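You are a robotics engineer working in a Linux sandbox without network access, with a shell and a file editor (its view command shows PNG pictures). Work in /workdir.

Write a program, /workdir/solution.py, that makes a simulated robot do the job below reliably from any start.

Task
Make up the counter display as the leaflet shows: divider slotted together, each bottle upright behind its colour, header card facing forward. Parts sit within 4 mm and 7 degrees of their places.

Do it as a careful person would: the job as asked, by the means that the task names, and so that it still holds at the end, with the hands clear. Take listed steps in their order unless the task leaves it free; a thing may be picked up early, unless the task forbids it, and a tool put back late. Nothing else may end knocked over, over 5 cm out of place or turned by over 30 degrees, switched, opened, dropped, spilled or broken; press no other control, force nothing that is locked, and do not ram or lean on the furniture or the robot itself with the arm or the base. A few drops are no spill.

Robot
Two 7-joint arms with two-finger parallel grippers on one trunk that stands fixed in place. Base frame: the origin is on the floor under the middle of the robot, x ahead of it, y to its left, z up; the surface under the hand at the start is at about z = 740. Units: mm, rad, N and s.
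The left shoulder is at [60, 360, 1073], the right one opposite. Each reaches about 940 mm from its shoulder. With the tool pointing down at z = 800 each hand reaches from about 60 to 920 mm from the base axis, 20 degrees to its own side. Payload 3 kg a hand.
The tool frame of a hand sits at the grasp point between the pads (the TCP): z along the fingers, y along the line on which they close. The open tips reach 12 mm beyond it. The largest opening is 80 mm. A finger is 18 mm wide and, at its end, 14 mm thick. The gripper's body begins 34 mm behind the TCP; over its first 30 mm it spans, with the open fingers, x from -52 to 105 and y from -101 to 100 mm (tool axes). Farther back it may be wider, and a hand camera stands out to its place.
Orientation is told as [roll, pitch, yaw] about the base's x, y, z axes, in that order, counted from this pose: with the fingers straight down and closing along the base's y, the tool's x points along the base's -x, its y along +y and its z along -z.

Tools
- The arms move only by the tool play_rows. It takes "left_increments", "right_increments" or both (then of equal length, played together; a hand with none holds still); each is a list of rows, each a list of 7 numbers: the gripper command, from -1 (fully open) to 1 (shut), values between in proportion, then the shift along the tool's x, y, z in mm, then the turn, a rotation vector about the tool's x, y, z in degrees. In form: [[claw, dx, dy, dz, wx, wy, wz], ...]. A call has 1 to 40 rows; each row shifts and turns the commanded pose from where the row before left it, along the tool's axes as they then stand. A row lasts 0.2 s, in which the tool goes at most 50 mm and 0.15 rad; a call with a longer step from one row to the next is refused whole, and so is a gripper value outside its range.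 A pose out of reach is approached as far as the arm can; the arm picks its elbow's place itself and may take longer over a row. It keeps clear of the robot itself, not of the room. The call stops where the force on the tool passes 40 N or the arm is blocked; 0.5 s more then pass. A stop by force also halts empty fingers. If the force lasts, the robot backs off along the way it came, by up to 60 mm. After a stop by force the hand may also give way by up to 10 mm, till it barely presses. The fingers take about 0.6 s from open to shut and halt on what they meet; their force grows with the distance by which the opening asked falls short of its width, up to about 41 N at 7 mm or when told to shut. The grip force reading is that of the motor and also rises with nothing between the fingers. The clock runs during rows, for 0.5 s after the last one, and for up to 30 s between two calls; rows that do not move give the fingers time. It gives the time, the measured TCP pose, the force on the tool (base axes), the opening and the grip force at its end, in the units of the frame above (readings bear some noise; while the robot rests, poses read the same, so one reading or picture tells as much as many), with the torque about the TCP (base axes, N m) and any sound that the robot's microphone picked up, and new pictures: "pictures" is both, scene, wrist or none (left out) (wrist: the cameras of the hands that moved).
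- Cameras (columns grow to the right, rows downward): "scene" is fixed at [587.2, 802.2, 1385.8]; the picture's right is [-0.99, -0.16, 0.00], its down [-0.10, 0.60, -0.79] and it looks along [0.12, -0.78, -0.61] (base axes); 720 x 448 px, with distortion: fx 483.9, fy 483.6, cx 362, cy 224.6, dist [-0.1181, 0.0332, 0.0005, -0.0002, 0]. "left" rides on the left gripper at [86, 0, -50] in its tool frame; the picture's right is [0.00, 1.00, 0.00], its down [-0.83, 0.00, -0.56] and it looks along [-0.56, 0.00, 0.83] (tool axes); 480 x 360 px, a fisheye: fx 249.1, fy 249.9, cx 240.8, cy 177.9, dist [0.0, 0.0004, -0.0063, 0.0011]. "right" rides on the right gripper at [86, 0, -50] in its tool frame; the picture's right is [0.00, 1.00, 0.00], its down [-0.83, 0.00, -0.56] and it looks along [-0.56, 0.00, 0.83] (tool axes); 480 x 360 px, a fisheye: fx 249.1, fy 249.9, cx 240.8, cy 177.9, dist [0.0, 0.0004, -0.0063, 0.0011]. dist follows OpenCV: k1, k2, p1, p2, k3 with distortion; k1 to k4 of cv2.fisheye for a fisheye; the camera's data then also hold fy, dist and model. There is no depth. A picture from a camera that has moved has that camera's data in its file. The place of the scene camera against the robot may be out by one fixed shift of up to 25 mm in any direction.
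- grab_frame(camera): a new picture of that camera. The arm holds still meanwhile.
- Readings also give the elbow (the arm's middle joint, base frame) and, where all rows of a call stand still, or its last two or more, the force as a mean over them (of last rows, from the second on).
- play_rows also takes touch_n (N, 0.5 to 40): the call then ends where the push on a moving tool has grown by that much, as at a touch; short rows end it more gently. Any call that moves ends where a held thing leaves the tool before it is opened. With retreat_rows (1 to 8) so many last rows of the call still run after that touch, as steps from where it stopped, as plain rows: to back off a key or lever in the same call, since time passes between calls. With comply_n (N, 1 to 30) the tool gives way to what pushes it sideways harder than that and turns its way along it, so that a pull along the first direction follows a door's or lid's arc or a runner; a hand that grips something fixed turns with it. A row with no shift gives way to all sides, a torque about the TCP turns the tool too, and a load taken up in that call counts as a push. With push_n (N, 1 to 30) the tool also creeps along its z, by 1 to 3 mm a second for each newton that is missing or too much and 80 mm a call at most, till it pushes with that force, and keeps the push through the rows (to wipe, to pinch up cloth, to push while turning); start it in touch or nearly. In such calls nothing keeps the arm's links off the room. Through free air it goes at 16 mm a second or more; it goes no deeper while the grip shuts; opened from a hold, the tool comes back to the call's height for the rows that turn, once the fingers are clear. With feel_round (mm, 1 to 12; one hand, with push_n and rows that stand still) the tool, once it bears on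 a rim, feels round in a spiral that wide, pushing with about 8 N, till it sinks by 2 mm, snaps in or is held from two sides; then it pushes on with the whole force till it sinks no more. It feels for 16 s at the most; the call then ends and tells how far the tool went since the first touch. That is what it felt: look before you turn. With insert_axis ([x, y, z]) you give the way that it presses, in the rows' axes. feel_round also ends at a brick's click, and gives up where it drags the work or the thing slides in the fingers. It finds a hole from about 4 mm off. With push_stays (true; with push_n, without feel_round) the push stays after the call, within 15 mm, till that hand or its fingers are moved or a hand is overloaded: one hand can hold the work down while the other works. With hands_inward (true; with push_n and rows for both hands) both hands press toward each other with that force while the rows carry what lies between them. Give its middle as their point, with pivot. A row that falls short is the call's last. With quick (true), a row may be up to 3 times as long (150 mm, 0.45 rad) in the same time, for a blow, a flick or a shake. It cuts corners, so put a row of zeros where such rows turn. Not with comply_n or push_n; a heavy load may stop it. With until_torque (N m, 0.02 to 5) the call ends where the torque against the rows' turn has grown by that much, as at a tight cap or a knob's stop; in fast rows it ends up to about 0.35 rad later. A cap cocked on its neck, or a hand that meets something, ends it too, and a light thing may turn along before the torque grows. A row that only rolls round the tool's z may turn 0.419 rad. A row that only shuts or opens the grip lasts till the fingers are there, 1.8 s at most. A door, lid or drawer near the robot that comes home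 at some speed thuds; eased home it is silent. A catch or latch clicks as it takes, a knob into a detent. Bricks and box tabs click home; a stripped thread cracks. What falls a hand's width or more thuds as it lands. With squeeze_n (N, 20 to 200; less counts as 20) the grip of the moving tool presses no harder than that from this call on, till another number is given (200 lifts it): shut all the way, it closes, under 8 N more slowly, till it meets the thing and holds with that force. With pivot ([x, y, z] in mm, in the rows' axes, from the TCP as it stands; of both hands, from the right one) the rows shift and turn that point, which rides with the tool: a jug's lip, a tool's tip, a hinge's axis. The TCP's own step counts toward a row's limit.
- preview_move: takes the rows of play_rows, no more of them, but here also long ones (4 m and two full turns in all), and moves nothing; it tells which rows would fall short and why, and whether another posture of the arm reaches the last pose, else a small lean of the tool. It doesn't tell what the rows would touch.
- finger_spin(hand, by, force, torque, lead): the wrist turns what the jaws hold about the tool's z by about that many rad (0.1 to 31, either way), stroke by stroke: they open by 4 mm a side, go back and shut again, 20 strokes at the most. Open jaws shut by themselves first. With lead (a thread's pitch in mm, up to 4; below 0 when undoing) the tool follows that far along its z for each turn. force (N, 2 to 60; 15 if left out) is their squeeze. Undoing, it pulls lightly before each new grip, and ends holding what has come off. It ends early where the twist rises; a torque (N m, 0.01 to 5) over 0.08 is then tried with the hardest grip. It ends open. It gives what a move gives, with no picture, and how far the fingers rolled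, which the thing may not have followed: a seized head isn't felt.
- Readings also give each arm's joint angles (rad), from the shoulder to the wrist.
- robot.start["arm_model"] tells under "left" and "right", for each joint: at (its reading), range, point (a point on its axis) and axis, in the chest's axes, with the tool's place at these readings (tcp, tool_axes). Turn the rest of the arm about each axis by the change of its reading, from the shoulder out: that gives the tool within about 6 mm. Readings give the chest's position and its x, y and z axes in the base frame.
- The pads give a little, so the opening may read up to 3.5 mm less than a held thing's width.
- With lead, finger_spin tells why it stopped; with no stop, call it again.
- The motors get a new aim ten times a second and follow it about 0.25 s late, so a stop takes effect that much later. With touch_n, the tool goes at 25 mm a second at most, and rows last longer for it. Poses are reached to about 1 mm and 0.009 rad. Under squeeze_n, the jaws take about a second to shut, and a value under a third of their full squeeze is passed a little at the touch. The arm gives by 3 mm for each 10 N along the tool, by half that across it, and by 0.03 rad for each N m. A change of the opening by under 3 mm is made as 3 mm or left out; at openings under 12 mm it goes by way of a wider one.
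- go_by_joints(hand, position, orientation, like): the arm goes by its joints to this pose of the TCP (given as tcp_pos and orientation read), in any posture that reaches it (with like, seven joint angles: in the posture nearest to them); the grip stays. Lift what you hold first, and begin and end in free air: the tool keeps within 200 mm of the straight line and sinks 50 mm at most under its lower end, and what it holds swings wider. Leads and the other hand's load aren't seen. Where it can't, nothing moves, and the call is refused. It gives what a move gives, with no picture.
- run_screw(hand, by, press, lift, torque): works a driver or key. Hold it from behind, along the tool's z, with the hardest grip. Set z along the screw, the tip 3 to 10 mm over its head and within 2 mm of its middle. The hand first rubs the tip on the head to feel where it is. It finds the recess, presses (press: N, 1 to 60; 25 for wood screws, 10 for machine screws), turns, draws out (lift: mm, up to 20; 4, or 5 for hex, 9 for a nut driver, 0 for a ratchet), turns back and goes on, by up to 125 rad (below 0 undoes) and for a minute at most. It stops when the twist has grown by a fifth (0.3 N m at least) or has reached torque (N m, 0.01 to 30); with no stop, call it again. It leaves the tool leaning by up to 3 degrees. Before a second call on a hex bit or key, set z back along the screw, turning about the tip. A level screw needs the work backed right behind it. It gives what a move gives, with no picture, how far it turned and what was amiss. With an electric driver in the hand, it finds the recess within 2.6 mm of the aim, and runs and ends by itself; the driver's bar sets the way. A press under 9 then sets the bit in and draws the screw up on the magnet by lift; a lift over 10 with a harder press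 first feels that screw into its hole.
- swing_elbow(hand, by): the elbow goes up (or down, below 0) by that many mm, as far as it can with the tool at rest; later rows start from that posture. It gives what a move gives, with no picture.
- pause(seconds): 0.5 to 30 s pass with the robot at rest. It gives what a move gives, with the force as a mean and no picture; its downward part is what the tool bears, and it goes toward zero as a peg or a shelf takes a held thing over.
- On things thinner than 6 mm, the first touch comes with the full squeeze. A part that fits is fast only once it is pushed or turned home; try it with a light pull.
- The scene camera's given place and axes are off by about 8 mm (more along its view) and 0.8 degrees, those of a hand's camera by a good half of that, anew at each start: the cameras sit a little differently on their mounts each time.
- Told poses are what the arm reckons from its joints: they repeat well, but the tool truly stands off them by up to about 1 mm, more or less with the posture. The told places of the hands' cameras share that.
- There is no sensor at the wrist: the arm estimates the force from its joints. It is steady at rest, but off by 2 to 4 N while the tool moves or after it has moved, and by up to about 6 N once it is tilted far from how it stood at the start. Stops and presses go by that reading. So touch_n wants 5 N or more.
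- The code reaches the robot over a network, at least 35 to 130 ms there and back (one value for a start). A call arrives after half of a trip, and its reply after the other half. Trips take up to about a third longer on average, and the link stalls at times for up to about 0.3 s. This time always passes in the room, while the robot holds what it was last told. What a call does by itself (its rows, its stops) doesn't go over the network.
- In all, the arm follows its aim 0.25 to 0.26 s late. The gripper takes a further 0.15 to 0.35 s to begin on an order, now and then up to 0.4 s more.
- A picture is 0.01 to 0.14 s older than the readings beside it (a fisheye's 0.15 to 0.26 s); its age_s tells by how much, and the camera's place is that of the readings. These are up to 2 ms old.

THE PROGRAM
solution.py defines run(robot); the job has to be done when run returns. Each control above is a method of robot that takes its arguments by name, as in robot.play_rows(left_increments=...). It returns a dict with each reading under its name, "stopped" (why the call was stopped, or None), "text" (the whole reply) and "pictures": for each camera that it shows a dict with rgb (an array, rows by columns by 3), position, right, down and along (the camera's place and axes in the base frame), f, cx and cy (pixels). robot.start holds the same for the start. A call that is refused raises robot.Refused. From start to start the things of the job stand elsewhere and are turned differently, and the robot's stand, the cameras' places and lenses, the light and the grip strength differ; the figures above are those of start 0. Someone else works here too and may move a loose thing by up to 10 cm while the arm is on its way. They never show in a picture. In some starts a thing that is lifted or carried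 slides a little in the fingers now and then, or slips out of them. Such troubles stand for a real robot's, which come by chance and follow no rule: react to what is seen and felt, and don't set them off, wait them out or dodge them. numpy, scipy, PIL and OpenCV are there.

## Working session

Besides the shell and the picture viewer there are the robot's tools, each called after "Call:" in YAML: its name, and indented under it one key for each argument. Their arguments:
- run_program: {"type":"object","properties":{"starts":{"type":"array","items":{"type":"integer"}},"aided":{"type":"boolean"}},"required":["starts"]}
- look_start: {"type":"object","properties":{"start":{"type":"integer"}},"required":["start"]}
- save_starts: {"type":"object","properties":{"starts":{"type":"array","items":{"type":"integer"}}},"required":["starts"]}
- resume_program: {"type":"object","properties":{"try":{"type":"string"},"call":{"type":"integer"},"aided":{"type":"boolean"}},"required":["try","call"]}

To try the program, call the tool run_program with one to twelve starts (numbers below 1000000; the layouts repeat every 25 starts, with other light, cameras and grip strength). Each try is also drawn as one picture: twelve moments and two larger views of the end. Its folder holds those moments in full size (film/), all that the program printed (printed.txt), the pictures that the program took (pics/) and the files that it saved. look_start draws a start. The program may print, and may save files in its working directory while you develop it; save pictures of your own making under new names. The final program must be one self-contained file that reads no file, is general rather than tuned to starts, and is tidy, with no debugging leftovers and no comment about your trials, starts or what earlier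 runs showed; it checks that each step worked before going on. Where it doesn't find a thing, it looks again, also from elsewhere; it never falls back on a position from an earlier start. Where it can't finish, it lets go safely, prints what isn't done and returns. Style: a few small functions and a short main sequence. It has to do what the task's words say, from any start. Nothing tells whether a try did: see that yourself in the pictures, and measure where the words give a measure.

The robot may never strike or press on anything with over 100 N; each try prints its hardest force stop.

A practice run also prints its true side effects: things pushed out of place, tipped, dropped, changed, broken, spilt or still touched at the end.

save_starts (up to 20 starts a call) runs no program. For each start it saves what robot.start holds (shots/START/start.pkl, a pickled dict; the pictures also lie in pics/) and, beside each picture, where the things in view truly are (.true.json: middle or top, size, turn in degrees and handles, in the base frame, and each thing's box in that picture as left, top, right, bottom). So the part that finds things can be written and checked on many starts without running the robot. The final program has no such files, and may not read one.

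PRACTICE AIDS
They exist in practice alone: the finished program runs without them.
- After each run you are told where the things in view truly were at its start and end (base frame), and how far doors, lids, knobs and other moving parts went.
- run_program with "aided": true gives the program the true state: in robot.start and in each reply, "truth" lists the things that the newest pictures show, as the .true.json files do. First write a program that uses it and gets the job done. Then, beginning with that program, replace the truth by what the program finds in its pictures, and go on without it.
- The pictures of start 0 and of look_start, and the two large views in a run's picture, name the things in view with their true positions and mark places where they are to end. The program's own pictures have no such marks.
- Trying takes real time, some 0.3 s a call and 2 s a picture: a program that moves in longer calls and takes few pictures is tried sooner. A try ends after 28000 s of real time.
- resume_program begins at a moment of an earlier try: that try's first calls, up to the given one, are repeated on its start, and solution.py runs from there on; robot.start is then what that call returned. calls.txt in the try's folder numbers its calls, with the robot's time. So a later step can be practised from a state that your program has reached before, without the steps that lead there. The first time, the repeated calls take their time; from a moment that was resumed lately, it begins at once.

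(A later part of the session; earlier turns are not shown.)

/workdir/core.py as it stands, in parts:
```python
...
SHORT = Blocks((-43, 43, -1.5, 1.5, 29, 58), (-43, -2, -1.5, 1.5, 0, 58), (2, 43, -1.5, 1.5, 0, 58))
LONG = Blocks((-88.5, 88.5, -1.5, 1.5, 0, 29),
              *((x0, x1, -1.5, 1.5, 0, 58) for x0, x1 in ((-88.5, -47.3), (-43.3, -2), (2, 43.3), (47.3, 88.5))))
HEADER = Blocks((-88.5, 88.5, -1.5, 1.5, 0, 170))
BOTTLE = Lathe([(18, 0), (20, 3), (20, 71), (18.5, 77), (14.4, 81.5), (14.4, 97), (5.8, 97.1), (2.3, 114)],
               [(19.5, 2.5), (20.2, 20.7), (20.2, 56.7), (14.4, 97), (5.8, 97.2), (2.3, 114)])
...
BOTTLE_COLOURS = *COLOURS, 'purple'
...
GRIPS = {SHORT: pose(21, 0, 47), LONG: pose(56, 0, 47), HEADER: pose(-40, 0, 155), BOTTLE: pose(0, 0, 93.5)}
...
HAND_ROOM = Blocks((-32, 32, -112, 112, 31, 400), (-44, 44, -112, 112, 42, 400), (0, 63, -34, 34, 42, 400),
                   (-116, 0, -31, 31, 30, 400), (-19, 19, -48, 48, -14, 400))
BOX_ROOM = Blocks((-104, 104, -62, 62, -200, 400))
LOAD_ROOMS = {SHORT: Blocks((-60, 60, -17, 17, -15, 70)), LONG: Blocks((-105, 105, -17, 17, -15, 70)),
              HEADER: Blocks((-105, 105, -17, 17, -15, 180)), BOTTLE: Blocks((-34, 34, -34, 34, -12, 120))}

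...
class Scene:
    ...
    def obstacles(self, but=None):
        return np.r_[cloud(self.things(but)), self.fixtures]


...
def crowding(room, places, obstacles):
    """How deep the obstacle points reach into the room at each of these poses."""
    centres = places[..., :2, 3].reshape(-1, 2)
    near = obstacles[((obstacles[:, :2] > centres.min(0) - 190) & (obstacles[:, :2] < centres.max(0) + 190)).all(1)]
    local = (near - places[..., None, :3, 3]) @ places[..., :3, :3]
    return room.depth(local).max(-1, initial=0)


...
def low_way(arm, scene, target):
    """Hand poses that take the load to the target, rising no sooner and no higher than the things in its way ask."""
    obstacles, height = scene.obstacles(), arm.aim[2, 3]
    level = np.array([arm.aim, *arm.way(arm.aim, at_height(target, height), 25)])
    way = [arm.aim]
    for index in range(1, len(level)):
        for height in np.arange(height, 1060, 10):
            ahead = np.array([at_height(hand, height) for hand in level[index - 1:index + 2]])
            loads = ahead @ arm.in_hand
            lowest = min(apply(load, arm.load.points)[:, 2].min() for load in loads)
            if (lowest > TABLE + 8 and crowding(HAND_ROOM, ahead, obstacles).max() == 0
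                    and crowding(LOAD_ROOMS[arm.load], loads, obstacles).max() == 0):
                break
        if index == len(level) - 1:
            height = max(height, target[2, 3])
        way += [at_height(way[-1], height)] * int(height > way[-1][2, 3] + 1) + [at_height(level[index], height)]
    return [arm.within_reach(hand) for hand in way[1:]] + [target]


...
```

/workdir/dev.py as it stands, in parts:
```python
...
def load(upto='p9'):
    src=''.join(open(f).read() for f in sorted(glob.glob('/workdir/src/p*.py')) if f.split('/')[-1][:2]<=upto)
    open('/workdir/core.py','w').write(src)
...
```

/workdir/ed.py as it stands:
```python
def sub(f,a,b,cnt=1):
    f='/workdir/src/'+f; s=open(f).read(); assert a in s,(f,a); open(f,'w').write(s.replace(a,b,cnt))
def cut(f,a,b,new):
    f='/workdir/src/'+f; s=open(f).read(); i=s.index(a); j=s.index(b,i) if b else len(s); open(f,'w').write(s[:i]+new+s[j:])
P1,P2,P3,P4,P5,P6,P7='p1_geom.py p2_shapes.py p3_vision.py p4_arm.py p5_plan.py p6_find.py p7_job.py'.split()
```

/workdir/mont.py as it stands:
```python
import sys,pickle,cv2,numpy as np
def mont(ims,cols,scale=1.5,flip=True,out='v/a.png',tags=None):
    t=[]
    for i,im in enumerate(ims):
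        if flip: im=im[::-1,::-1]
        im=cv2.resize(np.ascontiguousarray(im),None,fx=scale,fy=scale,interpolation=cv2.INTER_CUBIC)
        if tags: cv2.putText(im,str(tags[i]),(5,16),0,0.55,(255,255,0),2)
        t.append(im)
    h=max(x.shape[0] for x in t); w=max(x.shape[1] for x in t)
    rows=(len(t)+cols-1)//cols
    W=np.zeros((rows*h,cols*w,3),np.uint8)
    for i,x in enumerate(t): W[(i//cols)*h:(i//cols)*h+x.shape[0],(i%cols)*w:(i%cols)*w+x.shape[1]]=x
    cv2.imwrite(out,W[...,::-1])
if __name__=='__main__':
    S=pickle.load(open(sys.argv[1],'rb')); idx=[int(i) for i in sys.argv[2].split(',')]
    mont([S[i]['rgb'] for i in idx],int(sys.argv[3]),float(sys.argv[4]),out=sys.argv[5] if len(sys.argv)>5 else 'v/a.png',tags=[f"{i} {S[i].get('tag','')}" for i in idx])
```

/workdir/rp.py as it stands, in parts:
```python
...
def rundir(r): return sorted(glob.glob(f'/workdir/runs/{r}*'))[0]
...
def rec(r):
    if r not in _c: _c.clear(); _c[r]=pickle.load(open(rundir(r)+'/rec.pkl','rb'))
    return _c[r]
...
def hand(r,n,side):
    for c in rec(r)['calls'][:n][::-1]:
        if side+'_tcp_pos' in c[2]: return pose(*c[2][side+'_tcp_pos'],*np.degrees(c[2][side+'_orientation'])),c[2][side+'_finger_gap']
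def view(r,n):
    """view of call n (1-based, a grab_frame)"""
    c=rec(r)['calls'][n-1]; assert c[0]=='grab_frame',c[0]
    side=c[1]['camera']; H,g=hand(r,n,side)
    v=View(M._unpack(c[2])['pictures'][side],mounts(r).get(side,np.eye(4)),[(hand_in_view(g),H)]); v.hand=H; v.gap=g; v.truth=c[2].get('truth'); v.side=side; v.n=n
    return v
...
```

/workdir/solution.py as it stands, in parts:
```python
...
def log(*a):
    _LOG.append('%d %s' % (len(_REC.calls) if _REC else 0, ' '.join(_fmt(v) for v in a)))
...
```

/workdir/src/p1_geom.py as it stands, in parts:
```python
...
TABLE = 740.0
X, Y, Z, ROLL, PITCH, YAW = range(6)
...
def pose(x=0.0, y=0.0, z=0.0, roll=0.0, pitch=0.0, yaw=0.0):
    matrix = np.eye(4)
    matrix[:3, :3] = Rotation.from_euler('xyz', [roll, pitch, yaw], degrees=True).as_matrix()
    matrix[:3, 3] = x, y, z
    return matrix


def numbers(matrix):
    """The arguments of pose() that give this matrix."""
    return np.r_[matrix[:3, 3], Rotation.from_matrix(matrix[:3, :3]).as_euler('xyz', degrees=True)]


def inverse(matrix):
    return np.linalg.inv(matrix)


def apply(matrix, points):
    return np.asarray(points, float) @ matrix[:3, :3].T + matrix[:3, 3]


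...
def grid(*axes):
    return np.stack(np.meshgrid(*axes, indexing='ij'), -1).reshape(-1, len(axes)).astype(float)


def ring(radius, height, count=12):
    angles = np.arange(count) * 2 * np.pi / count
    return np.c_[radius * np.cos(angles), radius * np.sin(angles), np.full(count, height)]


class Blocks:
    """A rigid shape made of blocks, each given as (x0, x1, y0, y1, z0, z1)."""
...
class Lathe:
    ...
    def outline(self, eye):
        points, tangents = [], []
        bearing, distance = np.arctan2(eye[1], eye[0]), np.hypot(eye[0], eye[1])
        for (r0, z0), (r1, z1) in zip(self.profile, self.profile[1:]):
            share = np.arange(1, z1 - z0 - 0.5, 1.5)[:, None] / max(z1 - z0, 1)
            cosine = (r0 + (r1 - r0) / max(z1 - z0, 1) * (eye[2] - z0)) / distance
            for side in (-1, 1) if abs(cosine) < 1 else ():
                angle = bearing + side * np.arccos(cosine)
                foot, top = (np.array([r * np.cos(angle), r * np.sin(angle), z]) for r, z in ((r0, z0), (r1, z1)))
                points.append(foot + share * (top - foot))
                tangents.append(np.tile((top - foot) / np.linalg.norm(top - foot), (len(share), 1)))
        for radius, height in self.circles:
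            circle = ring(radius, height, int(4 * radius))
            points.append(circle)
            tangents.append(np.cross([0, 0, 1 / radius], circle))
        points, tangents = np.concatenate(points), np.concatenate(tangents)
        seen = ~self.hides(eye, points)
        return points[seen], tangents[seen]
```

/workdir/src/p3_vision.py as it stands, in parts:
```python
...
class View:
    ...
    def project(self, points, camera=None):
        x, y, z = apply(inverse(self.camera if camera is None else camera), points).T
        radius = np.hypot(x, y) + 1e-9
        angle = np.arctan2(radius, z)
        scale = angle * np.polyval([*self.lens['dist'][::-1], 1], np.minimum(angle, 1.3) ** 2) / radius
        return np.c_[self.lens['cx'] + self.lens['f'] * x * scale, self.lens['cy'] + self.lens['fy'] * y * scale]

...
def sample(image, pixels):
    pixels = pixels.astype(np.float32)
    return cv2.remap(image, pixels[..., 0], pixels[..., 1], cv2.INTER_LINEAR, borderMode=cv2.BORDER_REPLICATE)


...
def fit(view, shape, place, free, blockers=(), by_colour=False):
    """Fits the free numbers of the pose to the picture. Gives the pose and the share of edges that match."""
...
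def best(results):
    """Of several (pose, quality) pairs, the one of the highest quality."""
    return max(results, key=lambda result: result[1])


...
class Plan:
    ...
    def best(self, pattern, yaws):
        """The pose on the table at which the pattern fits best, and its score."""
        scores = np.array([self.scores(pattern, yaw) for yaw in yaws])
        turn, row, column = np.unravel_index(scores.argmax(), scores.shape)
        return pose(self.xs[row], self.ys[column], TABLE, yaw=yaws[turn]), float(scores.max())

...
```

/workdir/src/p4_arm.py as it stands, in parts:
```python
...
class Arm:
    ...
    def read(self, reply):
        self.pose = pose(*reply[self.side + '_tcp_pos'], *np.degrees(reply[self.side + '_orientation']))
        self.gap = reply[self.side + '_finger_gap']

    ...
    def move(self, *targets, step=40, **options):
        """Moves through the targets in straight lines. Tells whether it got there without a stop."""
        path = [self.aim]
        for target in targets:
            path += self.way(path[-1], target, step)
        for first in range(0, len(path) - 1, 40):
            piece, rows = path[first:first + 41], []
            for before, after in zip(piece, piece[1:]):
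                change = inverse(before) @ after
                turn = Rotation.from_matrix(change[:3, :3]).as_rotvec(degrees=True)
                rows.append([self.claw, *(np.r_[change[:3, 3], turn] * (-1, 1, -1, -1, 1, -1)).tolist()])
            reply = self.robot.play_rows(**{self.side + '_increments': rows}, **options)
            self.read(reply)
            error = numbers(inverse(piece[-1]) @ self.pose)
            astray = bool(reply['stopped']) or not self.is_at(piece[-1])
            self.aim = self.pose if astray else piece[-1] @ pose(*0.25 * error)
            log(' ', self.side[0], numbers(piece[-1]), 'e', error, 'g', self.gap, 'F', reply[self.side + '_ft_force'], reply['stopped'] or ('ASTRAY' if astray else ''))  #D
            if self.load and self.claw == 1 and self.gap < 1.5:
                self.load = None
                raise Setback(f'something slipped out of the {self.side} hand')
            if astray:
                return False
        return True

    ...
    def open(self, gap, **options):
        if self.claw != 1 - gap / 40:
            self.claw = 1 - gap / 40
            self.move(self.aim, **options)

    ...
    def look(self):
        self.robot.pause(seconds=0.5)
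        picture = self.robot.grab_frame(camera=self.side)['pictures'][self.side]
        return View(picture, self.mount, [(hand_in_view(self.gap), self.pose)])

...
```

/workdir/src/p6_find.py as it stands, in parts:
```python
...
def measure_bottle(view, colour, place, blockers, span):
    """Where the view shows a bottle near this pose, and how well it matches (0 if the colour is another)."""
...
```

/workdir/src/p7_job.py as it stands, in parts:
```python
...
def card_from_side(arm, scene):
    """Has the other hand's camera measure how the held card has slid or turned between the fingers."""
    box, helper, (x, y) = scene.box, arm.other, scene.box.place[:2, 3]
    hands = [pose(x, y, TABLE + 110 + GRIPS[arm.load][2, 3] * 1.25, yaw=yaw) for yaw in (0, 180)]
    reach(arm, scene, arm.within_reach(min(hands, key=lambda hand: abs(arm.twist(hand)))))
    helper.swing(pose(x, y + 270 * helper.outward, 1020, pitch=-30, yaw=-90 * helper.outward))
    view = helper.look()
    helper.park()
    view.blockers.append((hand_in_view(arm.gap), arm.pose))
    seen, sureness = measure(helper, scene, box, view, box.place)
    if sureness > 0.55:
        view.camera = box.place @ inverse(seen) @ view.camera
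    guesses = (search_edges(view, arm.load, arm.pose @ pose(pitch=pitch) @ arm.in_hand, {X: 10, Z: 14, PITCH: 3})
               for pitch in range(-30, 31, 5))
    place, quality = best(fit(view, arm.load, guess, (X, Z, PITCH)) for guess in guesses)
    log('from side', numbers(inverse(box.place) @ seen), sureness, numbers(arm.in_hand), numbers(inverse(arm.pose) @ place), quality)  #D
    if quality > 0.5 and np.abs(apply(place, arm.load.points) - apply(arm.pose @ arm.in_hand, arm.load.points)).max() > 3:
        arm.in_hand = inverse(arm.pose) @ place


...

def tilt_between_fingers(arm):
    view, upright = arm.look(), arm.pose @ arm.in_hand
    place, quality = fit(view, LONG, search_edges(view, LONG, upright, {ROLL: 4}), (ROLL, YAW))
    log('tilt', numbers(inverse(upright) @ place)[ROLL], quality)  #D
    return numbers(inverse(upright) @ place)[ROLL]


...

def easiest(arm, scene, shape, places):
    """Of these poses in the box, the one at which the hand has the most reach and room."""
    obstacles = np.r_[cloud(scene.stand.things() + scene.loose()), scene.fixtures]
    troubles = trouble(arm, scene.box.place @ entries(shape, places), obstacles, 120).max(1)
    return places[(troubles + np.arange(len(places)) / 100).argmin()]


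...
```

View /workdir/v/a.png

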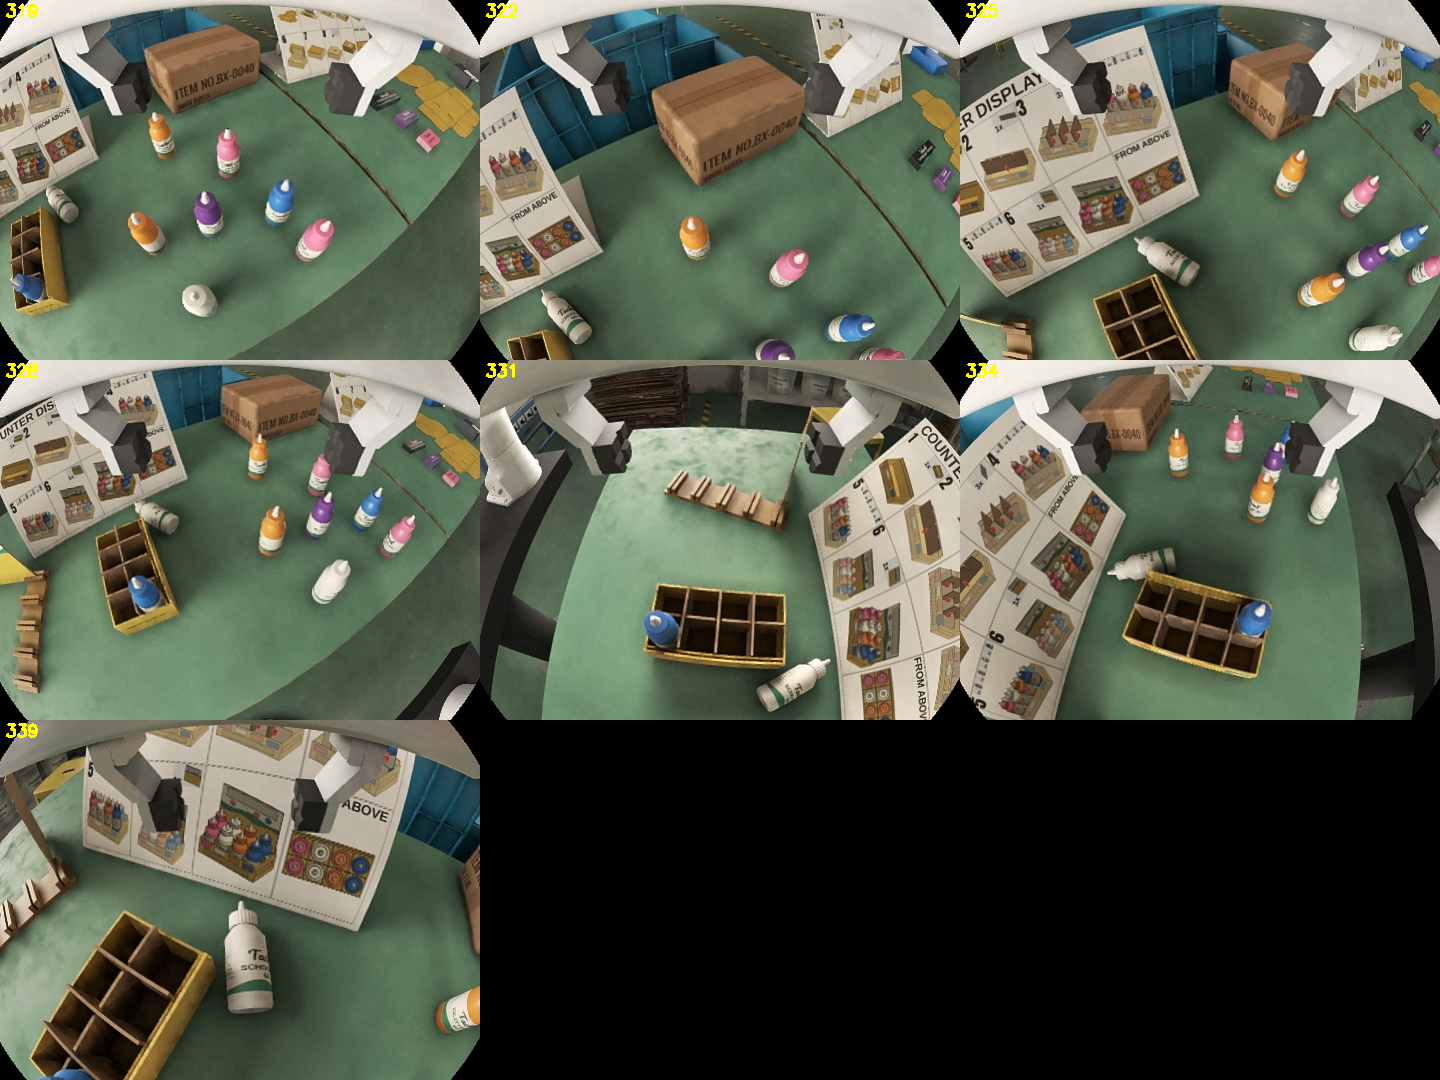

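```bash
cd /workdir && grep -c "slipped" runs/02*/log.txt; grep -h "held thing left" runs/02*/log.txt | cut -c1-110; ./lg 025_start18 425 475 | grep -v seen | cut -c1-200
```

```text
runs/020_start16/log.txt:0
runs/020_start18/log.txt:0
runs/020_start24/log.txt:1
runs/020_start3/log.txt:0
runs/020_start5/log.txt:0
runs/020_start9/log.txt:0
runs/021_start2/log.txt:0
runs/021_start3/log.txt:0
runs/021_start9/log.txt:1
runs/022_start3/log.txt:3
runs/022_start7/log.txt:2
runs/023_start7/log.txt:1
runs/024_start7/log.txt:1
runs/025_start10/log.txt:1
runs/025_start11/log.txt:0
runs/025_start12/log.txt:1
runs/025_start14/log.txt:0
runs/025_start15/log.txt:0
runs/025_start17/log.txt:0
runs/025_start18/log.txt:0
runs/025_start19/log.txt:0
runs/025_start20/log.txt:0
runs/025_start21/log.txt:1
runs/025_start23/log.txt:0
runs/025_start8/log.txt:1
434   r [603.2 -32.9 967.2 0.0 0.3 -5.5] e [19.9 -96.8 -3.2 0.0 -0.0 -0.7] g 0.00 F (0.80 0.10 -2.40) stopped 
245   l [622.3 104.5 866.1 0.0 0.1 -6.2] e [-30.7 156.9 -31.2 -0.0 0.4 -40.7] g 0.00 F (1.50 0.30 0.30) stoppe
434   r [649.9 37.1 967.5 0.0 0.0 176.4] e [-23.8 56.8 -3.3 0.1 0.1 -28.8] g 0.00 F (-1.10 -1.90 -1.50) stoppe
507   r [653.8 101.4 967.5 0.0 0.0 176.3] e [118.2 262.9 -124.3 0.2 0.2 -127.1] g 0.00 F (-0.50 -0.70 -0.10) s
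612   r [683.9 67.0 967.5 0.0 0.0 176.3] e [135.1 377.2 -47.9 0.0 0.2 -157.9] g 0.00 F (0.50 -1.60 -0.40) stop
261   l [618.4 391.3 825.1 0.1 0.0 -87.6] e [0.3 -0.4 -0.1 0.0 0.2 0.0] g 0.00 F (0.60 0.70 -0.40) stopped in 
637   r [685.7 95.2 967.5 0.0 0.0 -149.5] e [31.8 130.3 -116.7 0.2 0.3 -70.7] g 0.00 F (1.20 -1.30 -0.20) stop
261   l [618.4 391.3 825.1 0.1 0.0 -87.6] e [0.3 -0.4 -0.1 0.0 0.2 0.0] g 0.00 F (0.60 0.70 -0.40) stopped in 
67   l [613.5 87.0 1043.8 0.0 0.0 0.0] e [50.3 214.7 -106.1 -1.1 -1.0 -40.9] g 0.00 F (0.70 0.80 1.20) stopped
453   r [622.6 16.4 967.5 0.0 0.0 -73.6] e [145.3 72.9 -104.5 0.1 0.0 45.7] g 0.00 F (-0.20 -1.80 0.50) stoppe
314   r [673.0 -7.5 967.5 0.0 0.0 -138.1] e [27.8 90.0 -55.0 0.2 0.2 -93.9] g 0.00 F (1.40 0.00 1.00) stopped 
570   l [400.0 500.0 1060.0 0.0 0.0 0.0] e [259.9 -141.9 0.6 0.1 0.1 -98.6] g 0.00 F (0.10 -0.10 -0.60) stoppe
344   r [561.0 -37.3 967.5 0.0 0.0 -170.2] e [-7.0 72.1 -54.2 -0.3 0.1 -52.5] g 0.00 F (0.40 -4.40 -0.60) stop
428   bottle white [915.3 -116.5] 0.27 1.00
448 SETBACK a white bottle is not where it was
453   bottle white [913.2 -119.1] 0.79 1.00
453 bottle grip [913.2 -119.1 836.5 0.0 40.0 -164.2] 0.40
458   bottle white [912.5 -117.7] 0.33 1.00
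```

```bash
cd /workdir && ./lg 025_start18 475 760 | grep -v seen | cut -c1-150 | head -70; python rp.py 025_start18 428,453,458 3 1
```

```text
478 SETBACK a white bottle is not where it was
483   bottle white [451.4 367.2] 0.25 0.00
483   bottle white [518.2 290.8] 0.21 0.50
503 SETBACK a white bottle is not where it was
508   bottle white [597.9 -325.8] 0.69 1.00
508 bottle grip [597.9 -325.8 833.5 0.0 0.0 3.6] 0.00
513   bottle white [597.8 -325.7] 0.65 1.00
519 confirm box [675.1 16.6 -25.4] moved [-0.3 -0.6 0.1] 0.94
519 bottle free [0.2 -0.2 -0.7 -0.1 1.3 -0.0] 0.71
519 bottle_in_hand [0.8 -0.0 -93.5 0.0 0.0 0.0] 0.67
522 confirm box [675.4 17.0 -25.4] moved [0.1 0.5 -0.0] 0.97
522 bottle free [-1.2 0.2 -1.3 -0.3 2.1 -0.0] 0.75
522 bottle_in_hand [0.6 0.4 -93.5 -0.0 0.0 0.0] 0.59
524 seated [0.7 -0.3 -0.5 -0.1 0.0 -0.1]
529 confirm box [675.5 17.0 -25.4] moved [0.1 0.1 0.0] 0.97
529   bottle white [664.3 43.9] 0.49 1.00
534   bottle pink [928.9 -369.6] 0.86 0.83
534 bottle grip [928.9 -369.6 836.4 0.0 30.0 179.4] 0.30
539   bottle pink [930.1 -370.6] 0.59 0.93
542 set down [840.0 -365.0 836.4 0.0 30.0 179.9]
552   bottle pink [839.9 -364.5] 0.73 0.79
552 bottle grip [839.9 -364.5 833.5 0.0 0.0 -0.3] 0.00
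557   bottle pink [839.9 -364.4] 0.66 0.75
563 confirm box [675.3 16.8 -25.5] moved [-0.2 -0.2 -0.0] 0.94
563 bottle free [-0.2 -0.4 0.5 -0.3 0.2 -0.0] 0.82
563 bottle_in_hand [0.3 -0.1 -93.5 -0.0 0.0 0.0] 0.76
566 confirm box [675.6 17.1 -25.5] moved [0.2 0.3 0.0] 0.95
566 bottle free [-1.1 0.1 0.5 -0.3 0.9 -0.0] 0.78
566 bottle_in_hand [0.7 0.4 -93.5 -0.0 0.0 0.0] 0.62
568 seated [1.2 -0.0 -0.5 -0.0 0.1 0.2]
573 confirm box [675.7 17.0 -25.4] moved [0.1 -0.0 0.0] 0.93
573   bottle pink [623.4 63.5] 0.68 0.75
598   bottle white [1044.4 243.5] 0.00 0.00
598   bottle white [945.6 186.5] 0.00 0.00
618 SETBACK a white bottle is not where it was
623   bottle white [453.1 365.2] 0.23 0.08
623   bottle white [505.0 264.1] 0.27 0.46
643 SETBACK a white bottle is not where it was
648   bottle orange [849.5 -273.7] 0.83 0.75
648 bottle grip [849.5 -273.7 834.2 0.0 5.0 -173.8] 0.05
653   bottle orange [849.8 -273.7] 0.77 0.75
656 set down [840.0 -275.0 834.2 0.0 5.0 -173.8]
666   bottle orange [839.7 -273.8] 0.82 0.75
666 bottle grip [839.7 -273.8 833.5 0.0 0.0 6.3] 0.00
671   bottle orange [839.8 -273.6] 0.74 0.75
677 confirm box [676.1 16.6 -25.6] moved [0.5 -0.2 -0.2] 0.92
677 bottle free [0.8 -0.2 -0.8 -0.4 1.2 -0.0] 0.73
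677 bottle_in_hand [1.4 0.2 -93.5 -0.0 0.0 -0.0] 0.61
680 confirm box [675.9 16.7 -25.6] moved [-0.2 -0.0 0.0] 0.95
680 bottle free [-1.9 -0.1 0.4 -0.3 1.4 -0.0] 0.75
680 bottle_in_hand [1.3 0.4 -93.5 -0.0 0.0 -0.0] 0.52
682   r [683.9 -17.6 832.5 0.0 0.0 19.4] e [-0.3 0.3 4.0 0.1 0.0 0.3] g 26.80 F (0.10 0.30 3.60) ASTRAY
682 seated [-0.3 0.5 -1.0 0.1 0.0 0.3]
684   r [683.5 -17.5 881.5 0.1 0.0 19.7] e [-0.8 0.3 -3.8 -0.1 -0.0 -0.1] g 39.70 F (-0.50 1.30 -1.20) ASTRAY
688 confirm box [675.8 16.9 -25.5] moved [-0.1 0.2 0.0] 0.96
688   bottle orange [684.5 -16.8] 0.52 0.75
693   bottle white [488.4 314.8] 0.25 1.00
713 SETBACK a white bottle is not where it was
718   bottle white [1043.1 228.9] 0.47 0.75
718   bottle white [943.2 179.6] 0.36 0.72
718 bottle grip [955.6 188.7 761.5 0.0 45.0 -155.3] 174.42
718 STOPPED a white bottle is out of reach or leaves the hand no room
724 confirm stand [719.8 254.7 -81.7] moved [-0.7 -0.0 -0.0] 0.94
730 confirm stand [720.0 252.6 -81.6] moved [2.0 -0.1 0.1] 0.97
741 confirm stand [780.9 262.9 -82.1] moved [-2.3 0.9 0.4] 0.96
743 cpu 67.79
```

View /workdir/v/a.png

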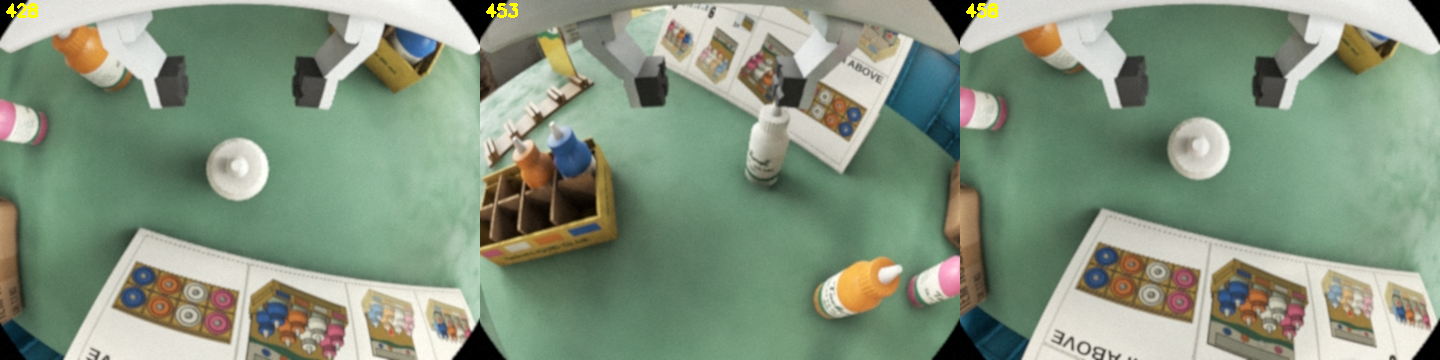

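```bash
cd /workdir && cat tr.py; cat > t19.py <<'E'
from rp import *
import re
for d in sorted(glob.glob('runs/02[0-5]*')):
    r=d.split('/')[1]
    L=open(d+'/log.txt').read().split('\n')
    for l in L:
        if 'held thing left' in l:
            n=int(l.split()[0]); side={'l':'left','r':'right'}[l.split()[1]]
            try: R=rec(r)
            except Exception as e: print(r,e); continue
            if n>len(R['calls']): print(r,n,'resumed'); continue
            H,g=hand(r,n,side)
            # time since grip
            k=n
            while R['calls'][k-1][2].get(side+'_finger_gap',0)<35 and k>n-12 and not (R['calls'][k-1][0]=='play_rows' and R['calls'][k-1][1].get(side+'_increments',[[1]])[0][0]<1): k-=1
            before={};after={}
            for c in R['calls'][:n-1]:
                for t in c[2].get('truth') or []: before[t['name']]=t
            for c in R['calls'][n:n+22]:
                for t in c[2].get('truth') or []: after[t['name']]=t
            print(r,n,'at',np.round(H[:3,3]),'t',round(R['calls'][n-1][2]['clock']-R['calls'][k][2]['clock'],1),'box',[np.round(t['centre'][:2]).tolist()+[t['yaw']] for t in after.values() if 'display' in t['name'] or 'box' in t['name']][:1])
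            for nm,t in after.items():
                if nm in before and np.linalg.norm(np.subtract(t['centre'],before[nm]['centre']))>10: print('    ',nm,np.round(t['centre']),t['tilt'])
E
python t19.py
```

```text
"""truth of the held thing relative to the hand at each picture"""
import sys
from rp import *
r=sys.argv[1]; a,b=(int(sys.argv[2]),int(sys.argv[3])) if len(sys.argv)>2 else (0,9999)
for n in frames(r,a,b):
    c=rec(r)['calls'][n-1]; side=c[1]['camera']; H,g=hand(r,n,side)
    if not(1.5<g<3.6 or 5<g<30 and not 15<g<23): continue
    T=[t for t in c[2].get('truth') or [] if any(k in t['name'] for k in('strip','header','bottle')) and 'stand' not in t['name']]
    t=min(T,key=lambda t:np.linalg.norm(np.array(t['centre'])-H[:3,3]))
    bx=[(t['centre'][:2],t['yaw']) for t in c[2]['truth'] if 'box' in t['name']]
    print(n,t['name'][:12],np.round(apply(inverse(H),t['centre']),1),'yaw',round(wrap(t['yaw']-numbers(H)[5]),1),'tilt',t['tilt'],'g',g,bx)
020_start24 434 at [ 614. -131.  964.] t 4.6 box [[672.0, -11.0, -141.0]]
     blue display bottle [ 635. -222.  760.] 89
021_start9 245 at [609. 264. 835.] t 4.3 box [[641.0, 58.0, -96.0]]
022_start3 434 at [670. -21. 964.] t 5.3 box [[618.0, 100.0, 131.0]]
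     pink display bottle [681. -48. 797.] 0
022_start3 507 at [ 519. -154.  843.] t 1.5 box [[618.0, 100.0, 131.0]]
022_start3 612 at [ 525. -301.  920.] t 1.9 box [[618.0, 100.0, 131.0]]
022_start7 261 at [618. 391. 825.] t 1.2 box [[613.0, 88.0, 165.0]]
     short divider strip [591.  88. 891.] 0
022_start7 637 at [724. -33. 851.] t 4.2 box [[613.0, 86.0, 166.0]]
     pink display bottle [737. -72. 797.] 0
023_start7 261 at [618. 391. 825.] t 1.2 box [[613.0, 88.0, 165.0]]
     short divider strip [591.  88. 891.] 0
024_start7 67 at [664. 302. 938.] t 4.2 box [[613.0, 86.0, 166.0]]
     header card [623. 278. 754.] 90
025_start10 453 at [ 733. -102.  863.] t 2.3 box [[658.0, 24.0, -119.0]]
     orange display bottle [ 768. -138.  797.] 0
025_start12 314 at [712. -93. 912.] t 4.3 box [[652.0, 12.0, 177.0]]
     white display bottle [767. -64. 760.] 89
025_start21 570 at [ 660.  358. 1061.] t 21.7 box []
025_start8 344 at [ 580. -107.  913.] t 4.7 box [[517.0, 17.0, 145.0]]
     pink display bottle [ 583. -118.  797.] 0
```

```bash
cd /workdir && for r in runs/02[0-5]*; do echo "$(basename $r): $(grep ' tilt ' $r/log.txt | awk '{printf "%s(%s) ", $3,$4}')"; done; cat harness.txt | head -120
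```

```text
020_start16: 
020_start18: -0.08(0.55) -0.10(0.49) -0.11(0.42) 
020_start24: 0.33(0.43) 0.25(0.46) 0.31(0.44) 
020_start3: 0.43(0.33) 0.44(0.37) 0.37(0.35) 
020_start5: -0.16(0.66) -0.18(0.67) -0.18(0.67) 
020_start9: 0.55(0.88) 0.54(0.88) 0.55(0.88) 
021_start2: -2.64(0.46) -0.09(0.66) -0.06(0.67) -0.04(0.64) 
021_start3: 1.45(0.42) 0.89(0.47) 0.89(0.50) 0.89(0.48) 
021_start9: 0.26(0.85) 0.26(0.84) 0.26(0.85) 
022_start3: 0.37(0.50) 0.38(0.50) 0.39(0.49) 
022_start7: -0.01(0.87) -0.01(0.87) -0.01(0.87) 
023_start7: -0.01(0.87) -0.01(0.87) -0.01(0.87) 
024_start7: 
025_start10: 0.89(0.67) 0.90(0.67) 0.90(0.67) 
025_start11: 0.52(0.40) 0.55(0.32) 0.52(0.39) 
025_start12: 0.09(0.73) 0.09(0.74) 0.10(0.73) 
025_start14: -0.51(0.80) -0.53(0.78) -0.52(0.79) 
025_start15: -0.32(0.68) -0.32(0.69) -0.35(0.72) 
025_start17: -1.69(0.44) -0.28(0.64) -1.86(0.58) -0.24(0.69) -1.94(0.60) -1.82(0.55) 
025_start18: -0.28(0.69) -0.29(0.67) -0.29(0.68) 
025_start19: 0.13(0.91) 0.12(0.90) 0.13(0.90) 
025_start20: 0.88(0.95) -0.68(0.77) 0.71(0.95) 
025_start21: 0.02(0.79) 0.01(0.80) 0.02(0.80) 
025_start23: 0.19(0.64) 0.20(0.65) 0.20(0.66) 
025_start8: 1.74(0.55) -0.43(0.50) -0.45(0.49) -0.43(0.49) 

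# ======== dev harness
import pickle as _pickle, traceback as _tb, time as _time
np.set_printoptions(suppress=True, linewidth=250, precision=2)
_LOG = []
_REC = None
def _fmt(a):
    if isinstance(a, (float, np.floating)): return '%.2f' % a
    if isinstance(a, np.ndarray): return '[' + ' '.join('%.1f' % v if abs(v) >= 1 or a.ndim == 1 and len(a) in (2, 3, 6) else '%.2f' % v for v in a.ravel()) + ']'
    if isinstance(a, (list, tuple)): return '(' + ' '.join(_fmt(v) for v in a) + ')'
    return str(a)
def log(*a):
    _LOG.append('%d %s' % (len(_REC.calls) if _REC else 0, ' '.join(_fmt(v) for v in a)))
def snap(arm):
    arm.robot.grab_frame(camera=arm.side)
    log('snap')
def _pack(reply):
    r = dict(reply); r.pop('text', None) if not r.get('stopped') else None
    r['pictures'] = {k: {**p, 'rgb': cv2.imencode('.png', p['rgb'], [cv2.IMWRITE_PNG_COMPRESSION, 1])[1].tobytes()} for k, p in (r.get('pictures') or {}).items()}
    return r
def _unpack(r):
    r = dict(r)
    r['pictures'] = {k: {**p, 'rgb': cv2.imdecode(np.frombuffer(p['rgb'], np.uint8), 1)} for k, p in r['pictures'].items()}
    return r
class _End(BaseException):
    pass
class _Recorder:
    def __init__(self, robot, old=None, upto=0):
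        self.robot, self.old, self.upto, self.calls = robot, old, upto, []
        self.Refused = robot.Refused if robot else type('Refused', (Exception,), {})
        self.start = _unpack(old['start']) if old else robot.start
    def __getattr__(self, name):
        def call(**kw):
            n = len(self.calls)
            if n < self.upto:
                c = self.old['calls'][n]
                assert c[0] == name, (n, c[0], name)
                self.calls.append(c)
                reply = _unpack(c[2])
            else:
                if self.robot is None: raise _End()
                reply = getattr(self.robot, name)(**kw)
                self.calls.append((name, kw, _pack(reply)))
            if 'ound' in reply.get('text', '') and 'sound' in reply.get('text', '').lower(): log('SOUND', [l for l in reply['text'].split('\n') if 'sound' in l.lower()])
            return reply
        return call
_run = run
def run(robot):
    global _REC
    old = _pickle.load(open(_REPLAY[0], 'rb')) if _REPLAY else None
    _REC = _Recorder(robot, old, _REPLAY[1] if _REPLAY else 0)
    t0 = _time.process_time()
    try:
        _run(_REC)
    except Exception:
        log(_tb.format_exc()); print(_tb.format_exc()[-60:])
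    finally:
        log('cpu', _time.process_time() - t0)
        open('log.txt', 'w').write('\n'.join(_LOG) + '\n')
        _pickle.dump({'start': _pack(_REC.start), 'calls': _REC.calls}, open('rec.pkl', 'wb'))
```

```bash
cd /workdir && cat > t20.py <<'E'
from rp import *
for r in ['021_start2','021_start3','025_start17','025_start20','025_start8','025_start11','022_start3','025_start10','020_start3']:
    L=[l for l in open(rundir(r)+'/log.txt')]
    ih=[l for l in L if 'card_in_hand' in l][0]
    ih=pose(*map(float,ih.split('[')[1].split(']')[0].split()))
    out=[]
    for l in L:
        if ' tilt ' in l:
            n=int(l.split()[0]); v=view(r,n); up=v.hand@ih
            place,q=best(fit(v,LONG,up@pose(roll=a),(ROLL,YAW)) for a in np.arange(-4,4.1,1))
            t=[t for t in v.truth if 'long' in t['name']]
            out.append('%s>%.2f(%.2f)T%s'%(l.split()[2],numbers(inverse(up)@place)[ROLL],q,t[0]['tilt'] if t else '?'))
    print(r,*out)
E
python t20.py
```

```text
021_start2 -2.64>0.51(0.56)T4 -0.09>-0.11(0.61)T0 -0.06>-0.09(0.66)T0 -0.04>0.02(0.64)T0
021_start3 1.45>1.41(0.50)T0 0.89>1.18(0.60)T0 0.89>1.17(0.60)T0 0.89>1.05(0.46)T0
025_start17 -1.69>0.10(0.52)T0 -0.28>0.07(0.68)T0 -1.86>0.07(0.68)T0 -0.24>0.13(0.76)T0 -1.94>0.13(0.77)T0 -1.82>0.16(0.74)T0
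025_start20 0.88>0.92(0.92)T1 -0.68>2.37(0.86)T0 0.71>0.76(0.95)T0
025_start8 1.74>1.79(0.59)T0 -0.43>2.70(0.56)T1 -0.45>2.70(0.57)T1 -0.43>2.70(0.60)T1
025_start11 0.52>3.42(0.61)T0 0.55>3.59(0.60)T0 0.52>3.55(0.62)T0
022_start3 0.37>0.25(0.57)T0 0.38>1.14(0.51)T0 0.39>1.15(0.53)T0
025_start10 0.89>0.06(0.78)T0 0.90>0.06(0.78)T0 0.90>-0.03(0.80)T0
020_start3 0.43>1.09(0.56)T0 0.44>1.08(0.55)T0 0.37>1.01(0.51)T0
```

```bash
cd /workdir && cat > t20.py <<'E'
from rp import *
ims=[];labs=[]
for r in ['021_start2','021_start3','025_start17','025_start20','025_start8','025_start11','022_start3','025_start10','020_start3']:
    L=[l for l in open(rundir(r)+'/log.txt')]
    for l in [l for l in L if ' tilt ' in l][:2]:
        n=int(l.split()[0]); v=view(r,n)
        ims.append(v.rgb[60:360,190:290].astype(np.uint8)); labs.append(r[1:3]+'_'+r[9:]+' '+l.split()[2][:4])
mont(ims,9,1.6,True,'v/a.png',labs)
E
python t20.py
```

```text
(no output)
```

View /workdir/v/a.png

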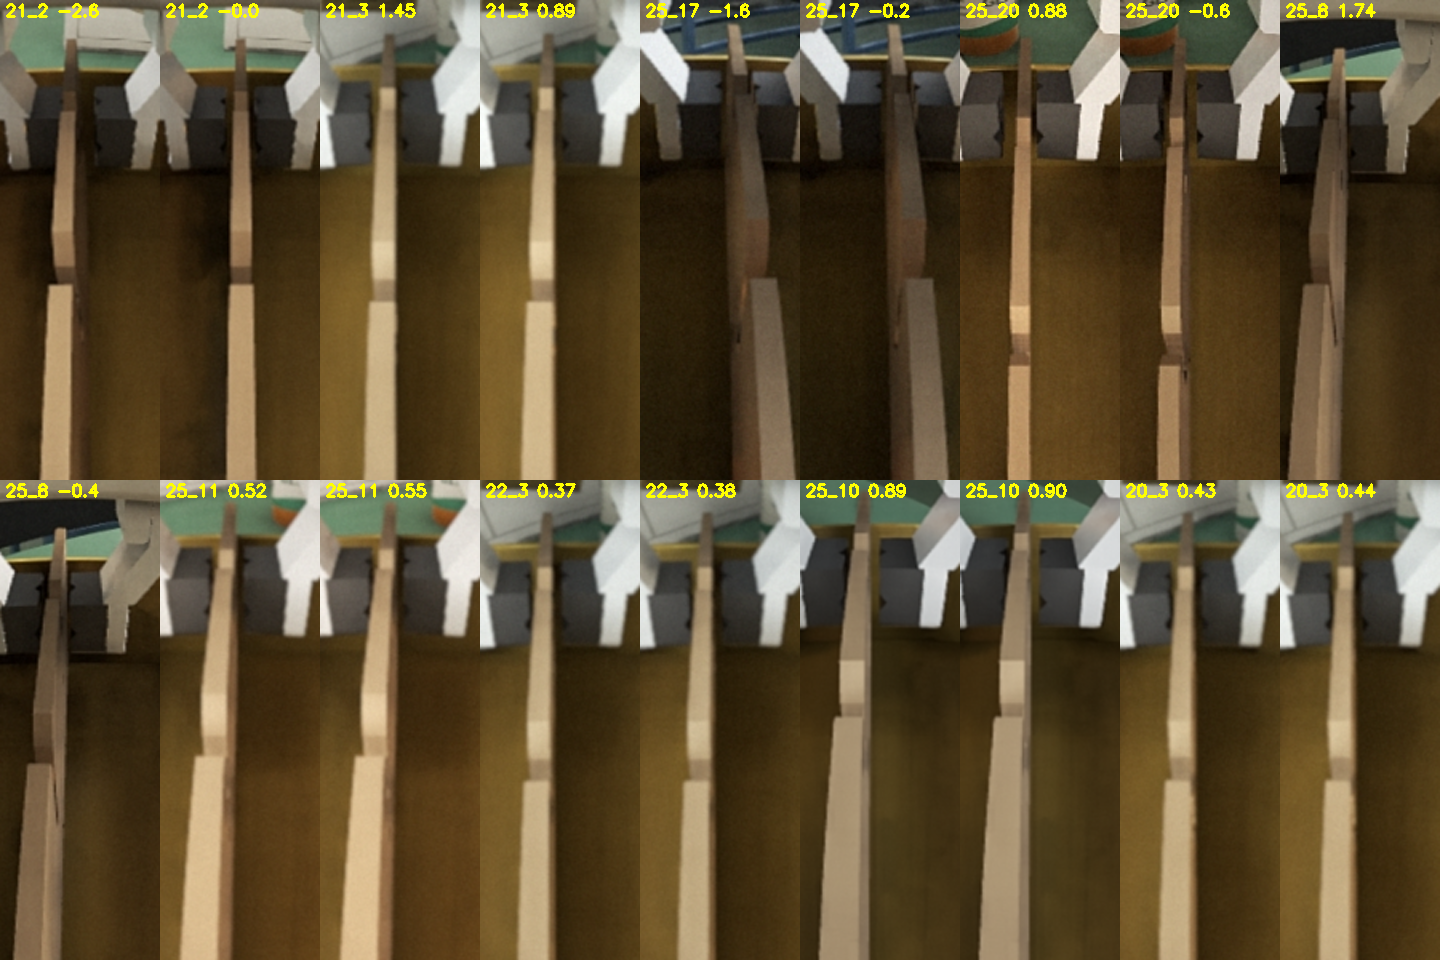

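```bash
cd /workdir && cp -r src src_025 && cat > e1.py <<'E'
from ed import *
# bottle outline: rims that form the silhouette
cut(P1,"        for radius, height in self.circles:","        points, tangents = np.concatenate(points), np.concatenate(tangents)\n        seen",
'''        for index, (radius, height) in enumerate(self.profile[:-1]):
            circle = ring(radius, height, int(4 * radius))
            outward, above = circle[:, :2] @ eye[:2] / radius - radius, eye[2] - height
            (r0, z0), (r1, z1) = self.profile[index - 1] if index else (0, 0), self.profile[index + 1]
            is_rim = ((height - z0) * outward > (radius - r0) * above) != ((z1 - height) * outward > (r1 - radius) * above)
            points.append(circle[is_rim & (height > 70)])
            tangents.append(np.cross([0, 0, 1 / radius], points[-1]))
        for radius, height in self.circles:
            points.append(ring(radius, height, int(4 * radius)))
            tangents.append(np.cross([0, 0, 1 / radius], points[-1]))
''')
sub(P2,'''LOAD_ROOMS = {SHORT: Blocks((-60, 60, -17, 17, -15, 70)), LONG: Blocks((-105, 105, -17, 17, -15, 70)),
              HEADER: Blocks((-105, 105, -17, 17, -15, 180)), BOTTLE: Blocks((-34, 34, -34, 34, -12, 120))}''',
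'''
# The room that a load needs on its way, also after it has slid or tipped a little between the fingers.
LOAD_ROOMS = {SHORT: Blocks((-70, 70, -18, 18, -34, 70)), LONG: Blocks((-115, 115, -18, 18, -48, 70)),
              HEADER: Blocks((-130, 130, -18, 18, -48, 180)), BOTTLE: Blocks((-44, 44, -34, 34, -20, 120))}''')
sub(P5,'''            lowest = min(apply(load, arm.load.points)[:, 2].min() for load in loads)
            if (lowest > TABLE + 8 and crowding(HAND_ROOM, ahead, obstacles).max() == 0
                    and crowding(LOAD_ROOMS[arm.load], loads, obstacles).max() == 0):''',
'''            if (min(apply(load, room.points)[:, 2].min() for load in loads) > TABLE - 6
                    and crowding(HAND_ROOM, ahead, obstacles).max() == crowding(room, loads, obstacles).max() == 0):''')
sub(P5,"    obstacles, height = scene.obstacles(), arm.aim[2, 3]","    obstacles, room, height = scene.obstacles(), LOAD_ROOMS[arm.load], arm.aim[2, 3]")
sub(P5,"np.arange(height, 1060, 10)","np.arange(height, 1090, 8)")
sub(P7,"TABLE + 110 + GRIPS[arm.load][2, 3] * 1.25","TABLE + 105 + GRIPS[arm.load][2, 3] * 1.4")
cut(P7,"def tilt_between_fingers","def easiest",'''def across_strip(arm):
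    """How the brightness changes across the long strip's top between the fingers, in steps of 0.1 mm."""
    view, offsets = arm.look(), np.arange(-80, 81) / 10
    pixels = view.project(apply(arm.pose @ arm.in_hand, grid(np.arange(-24, 40, 2), offsets, [58])))
    return np.gradient(sample(view.smooth, pixels.reshape(-1, len(offsets), 2)).mean((0, 2)))


def stand_free(arm):
    """Lets the long strip come to rest between barely open fingers, until it is seen to stay upright."""
    upright = across_strip(arm)
    for _ in range(4):
        arm.open(0)
        arm.open(4)
        arm.robot.pause(seconds=2)
        arm.open(8)
        shifts = [np.correlate(across_strip(arm), upright, 'same').argmax() - len(upright) // 2 for _ in range(3)]
        log('tilt', shifts)  #D
        if np.abs(shifts).max() < 12 and np.ptp(shifts) < 6:
            return


''')
E
python e1.py && cat > t21.py <<'E'
# old vs new bottle quality on logged measurements
from rp import *
import re
r=sys.argv[1]; out=[]
for l in open(rundir(r)+'/log.txt'):
    m=re.match(r'(\d+)\s+bottle (\w+) \[(.*?)\] (\S+)',l)
    if m and m[2] in BOTTLE_COLOURS:
        n=int(m[1]); v=view(r,n); xy=np.array(m[3].split(),float)
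        T=[t for t in v.truth if 'bottle' in t['name'] and np.linalg.norm(np.array(t['centre'][:2])-xy)<12 and t['tilt']<5]
        if not T or T[0]['centre'][2]>799: continue
        p,q=measure_bottle(v,m[2],pose(*xy+(4,-5),TABLE),[],14)
        out.append((float(m[4]),q,np.linalg.norm(xy-T[0]['centre'][:2]),np.linalg.norm(p[:2,3]-T[0]['centre'][:2])))
o=np.array(out); print(r,len(o),'mean',o.mean(0),'min',o.min(0)[:2],'max',o.max(0)[2:])
E
for r in 025_start18 025_start8 025_start11 025_start14 025_start23; do python t21.py $r; done
```

```text
025_start18 18 mean [0.69 0.73 2.4  2.15] min [0.27 0.55] max [11.1  10.56]
025_start8 20 mean [0.69 0.71 1.38 1.39] min [0.59 0.62] max [2.02 1.89]
025_start11 18 mean [0.8  0.81 1.47 1.46] min [0.72 0.72] max [2.06 2.08]
025_start14 16 mean [0.72 0.74 1.39 1.33] min [0.61 0.66] max [1.84 1.81]
025_start23 20 mean [0.73 0.75 0.49 0.6 ] min [0.6  0.62] max [1.   1.28]
```

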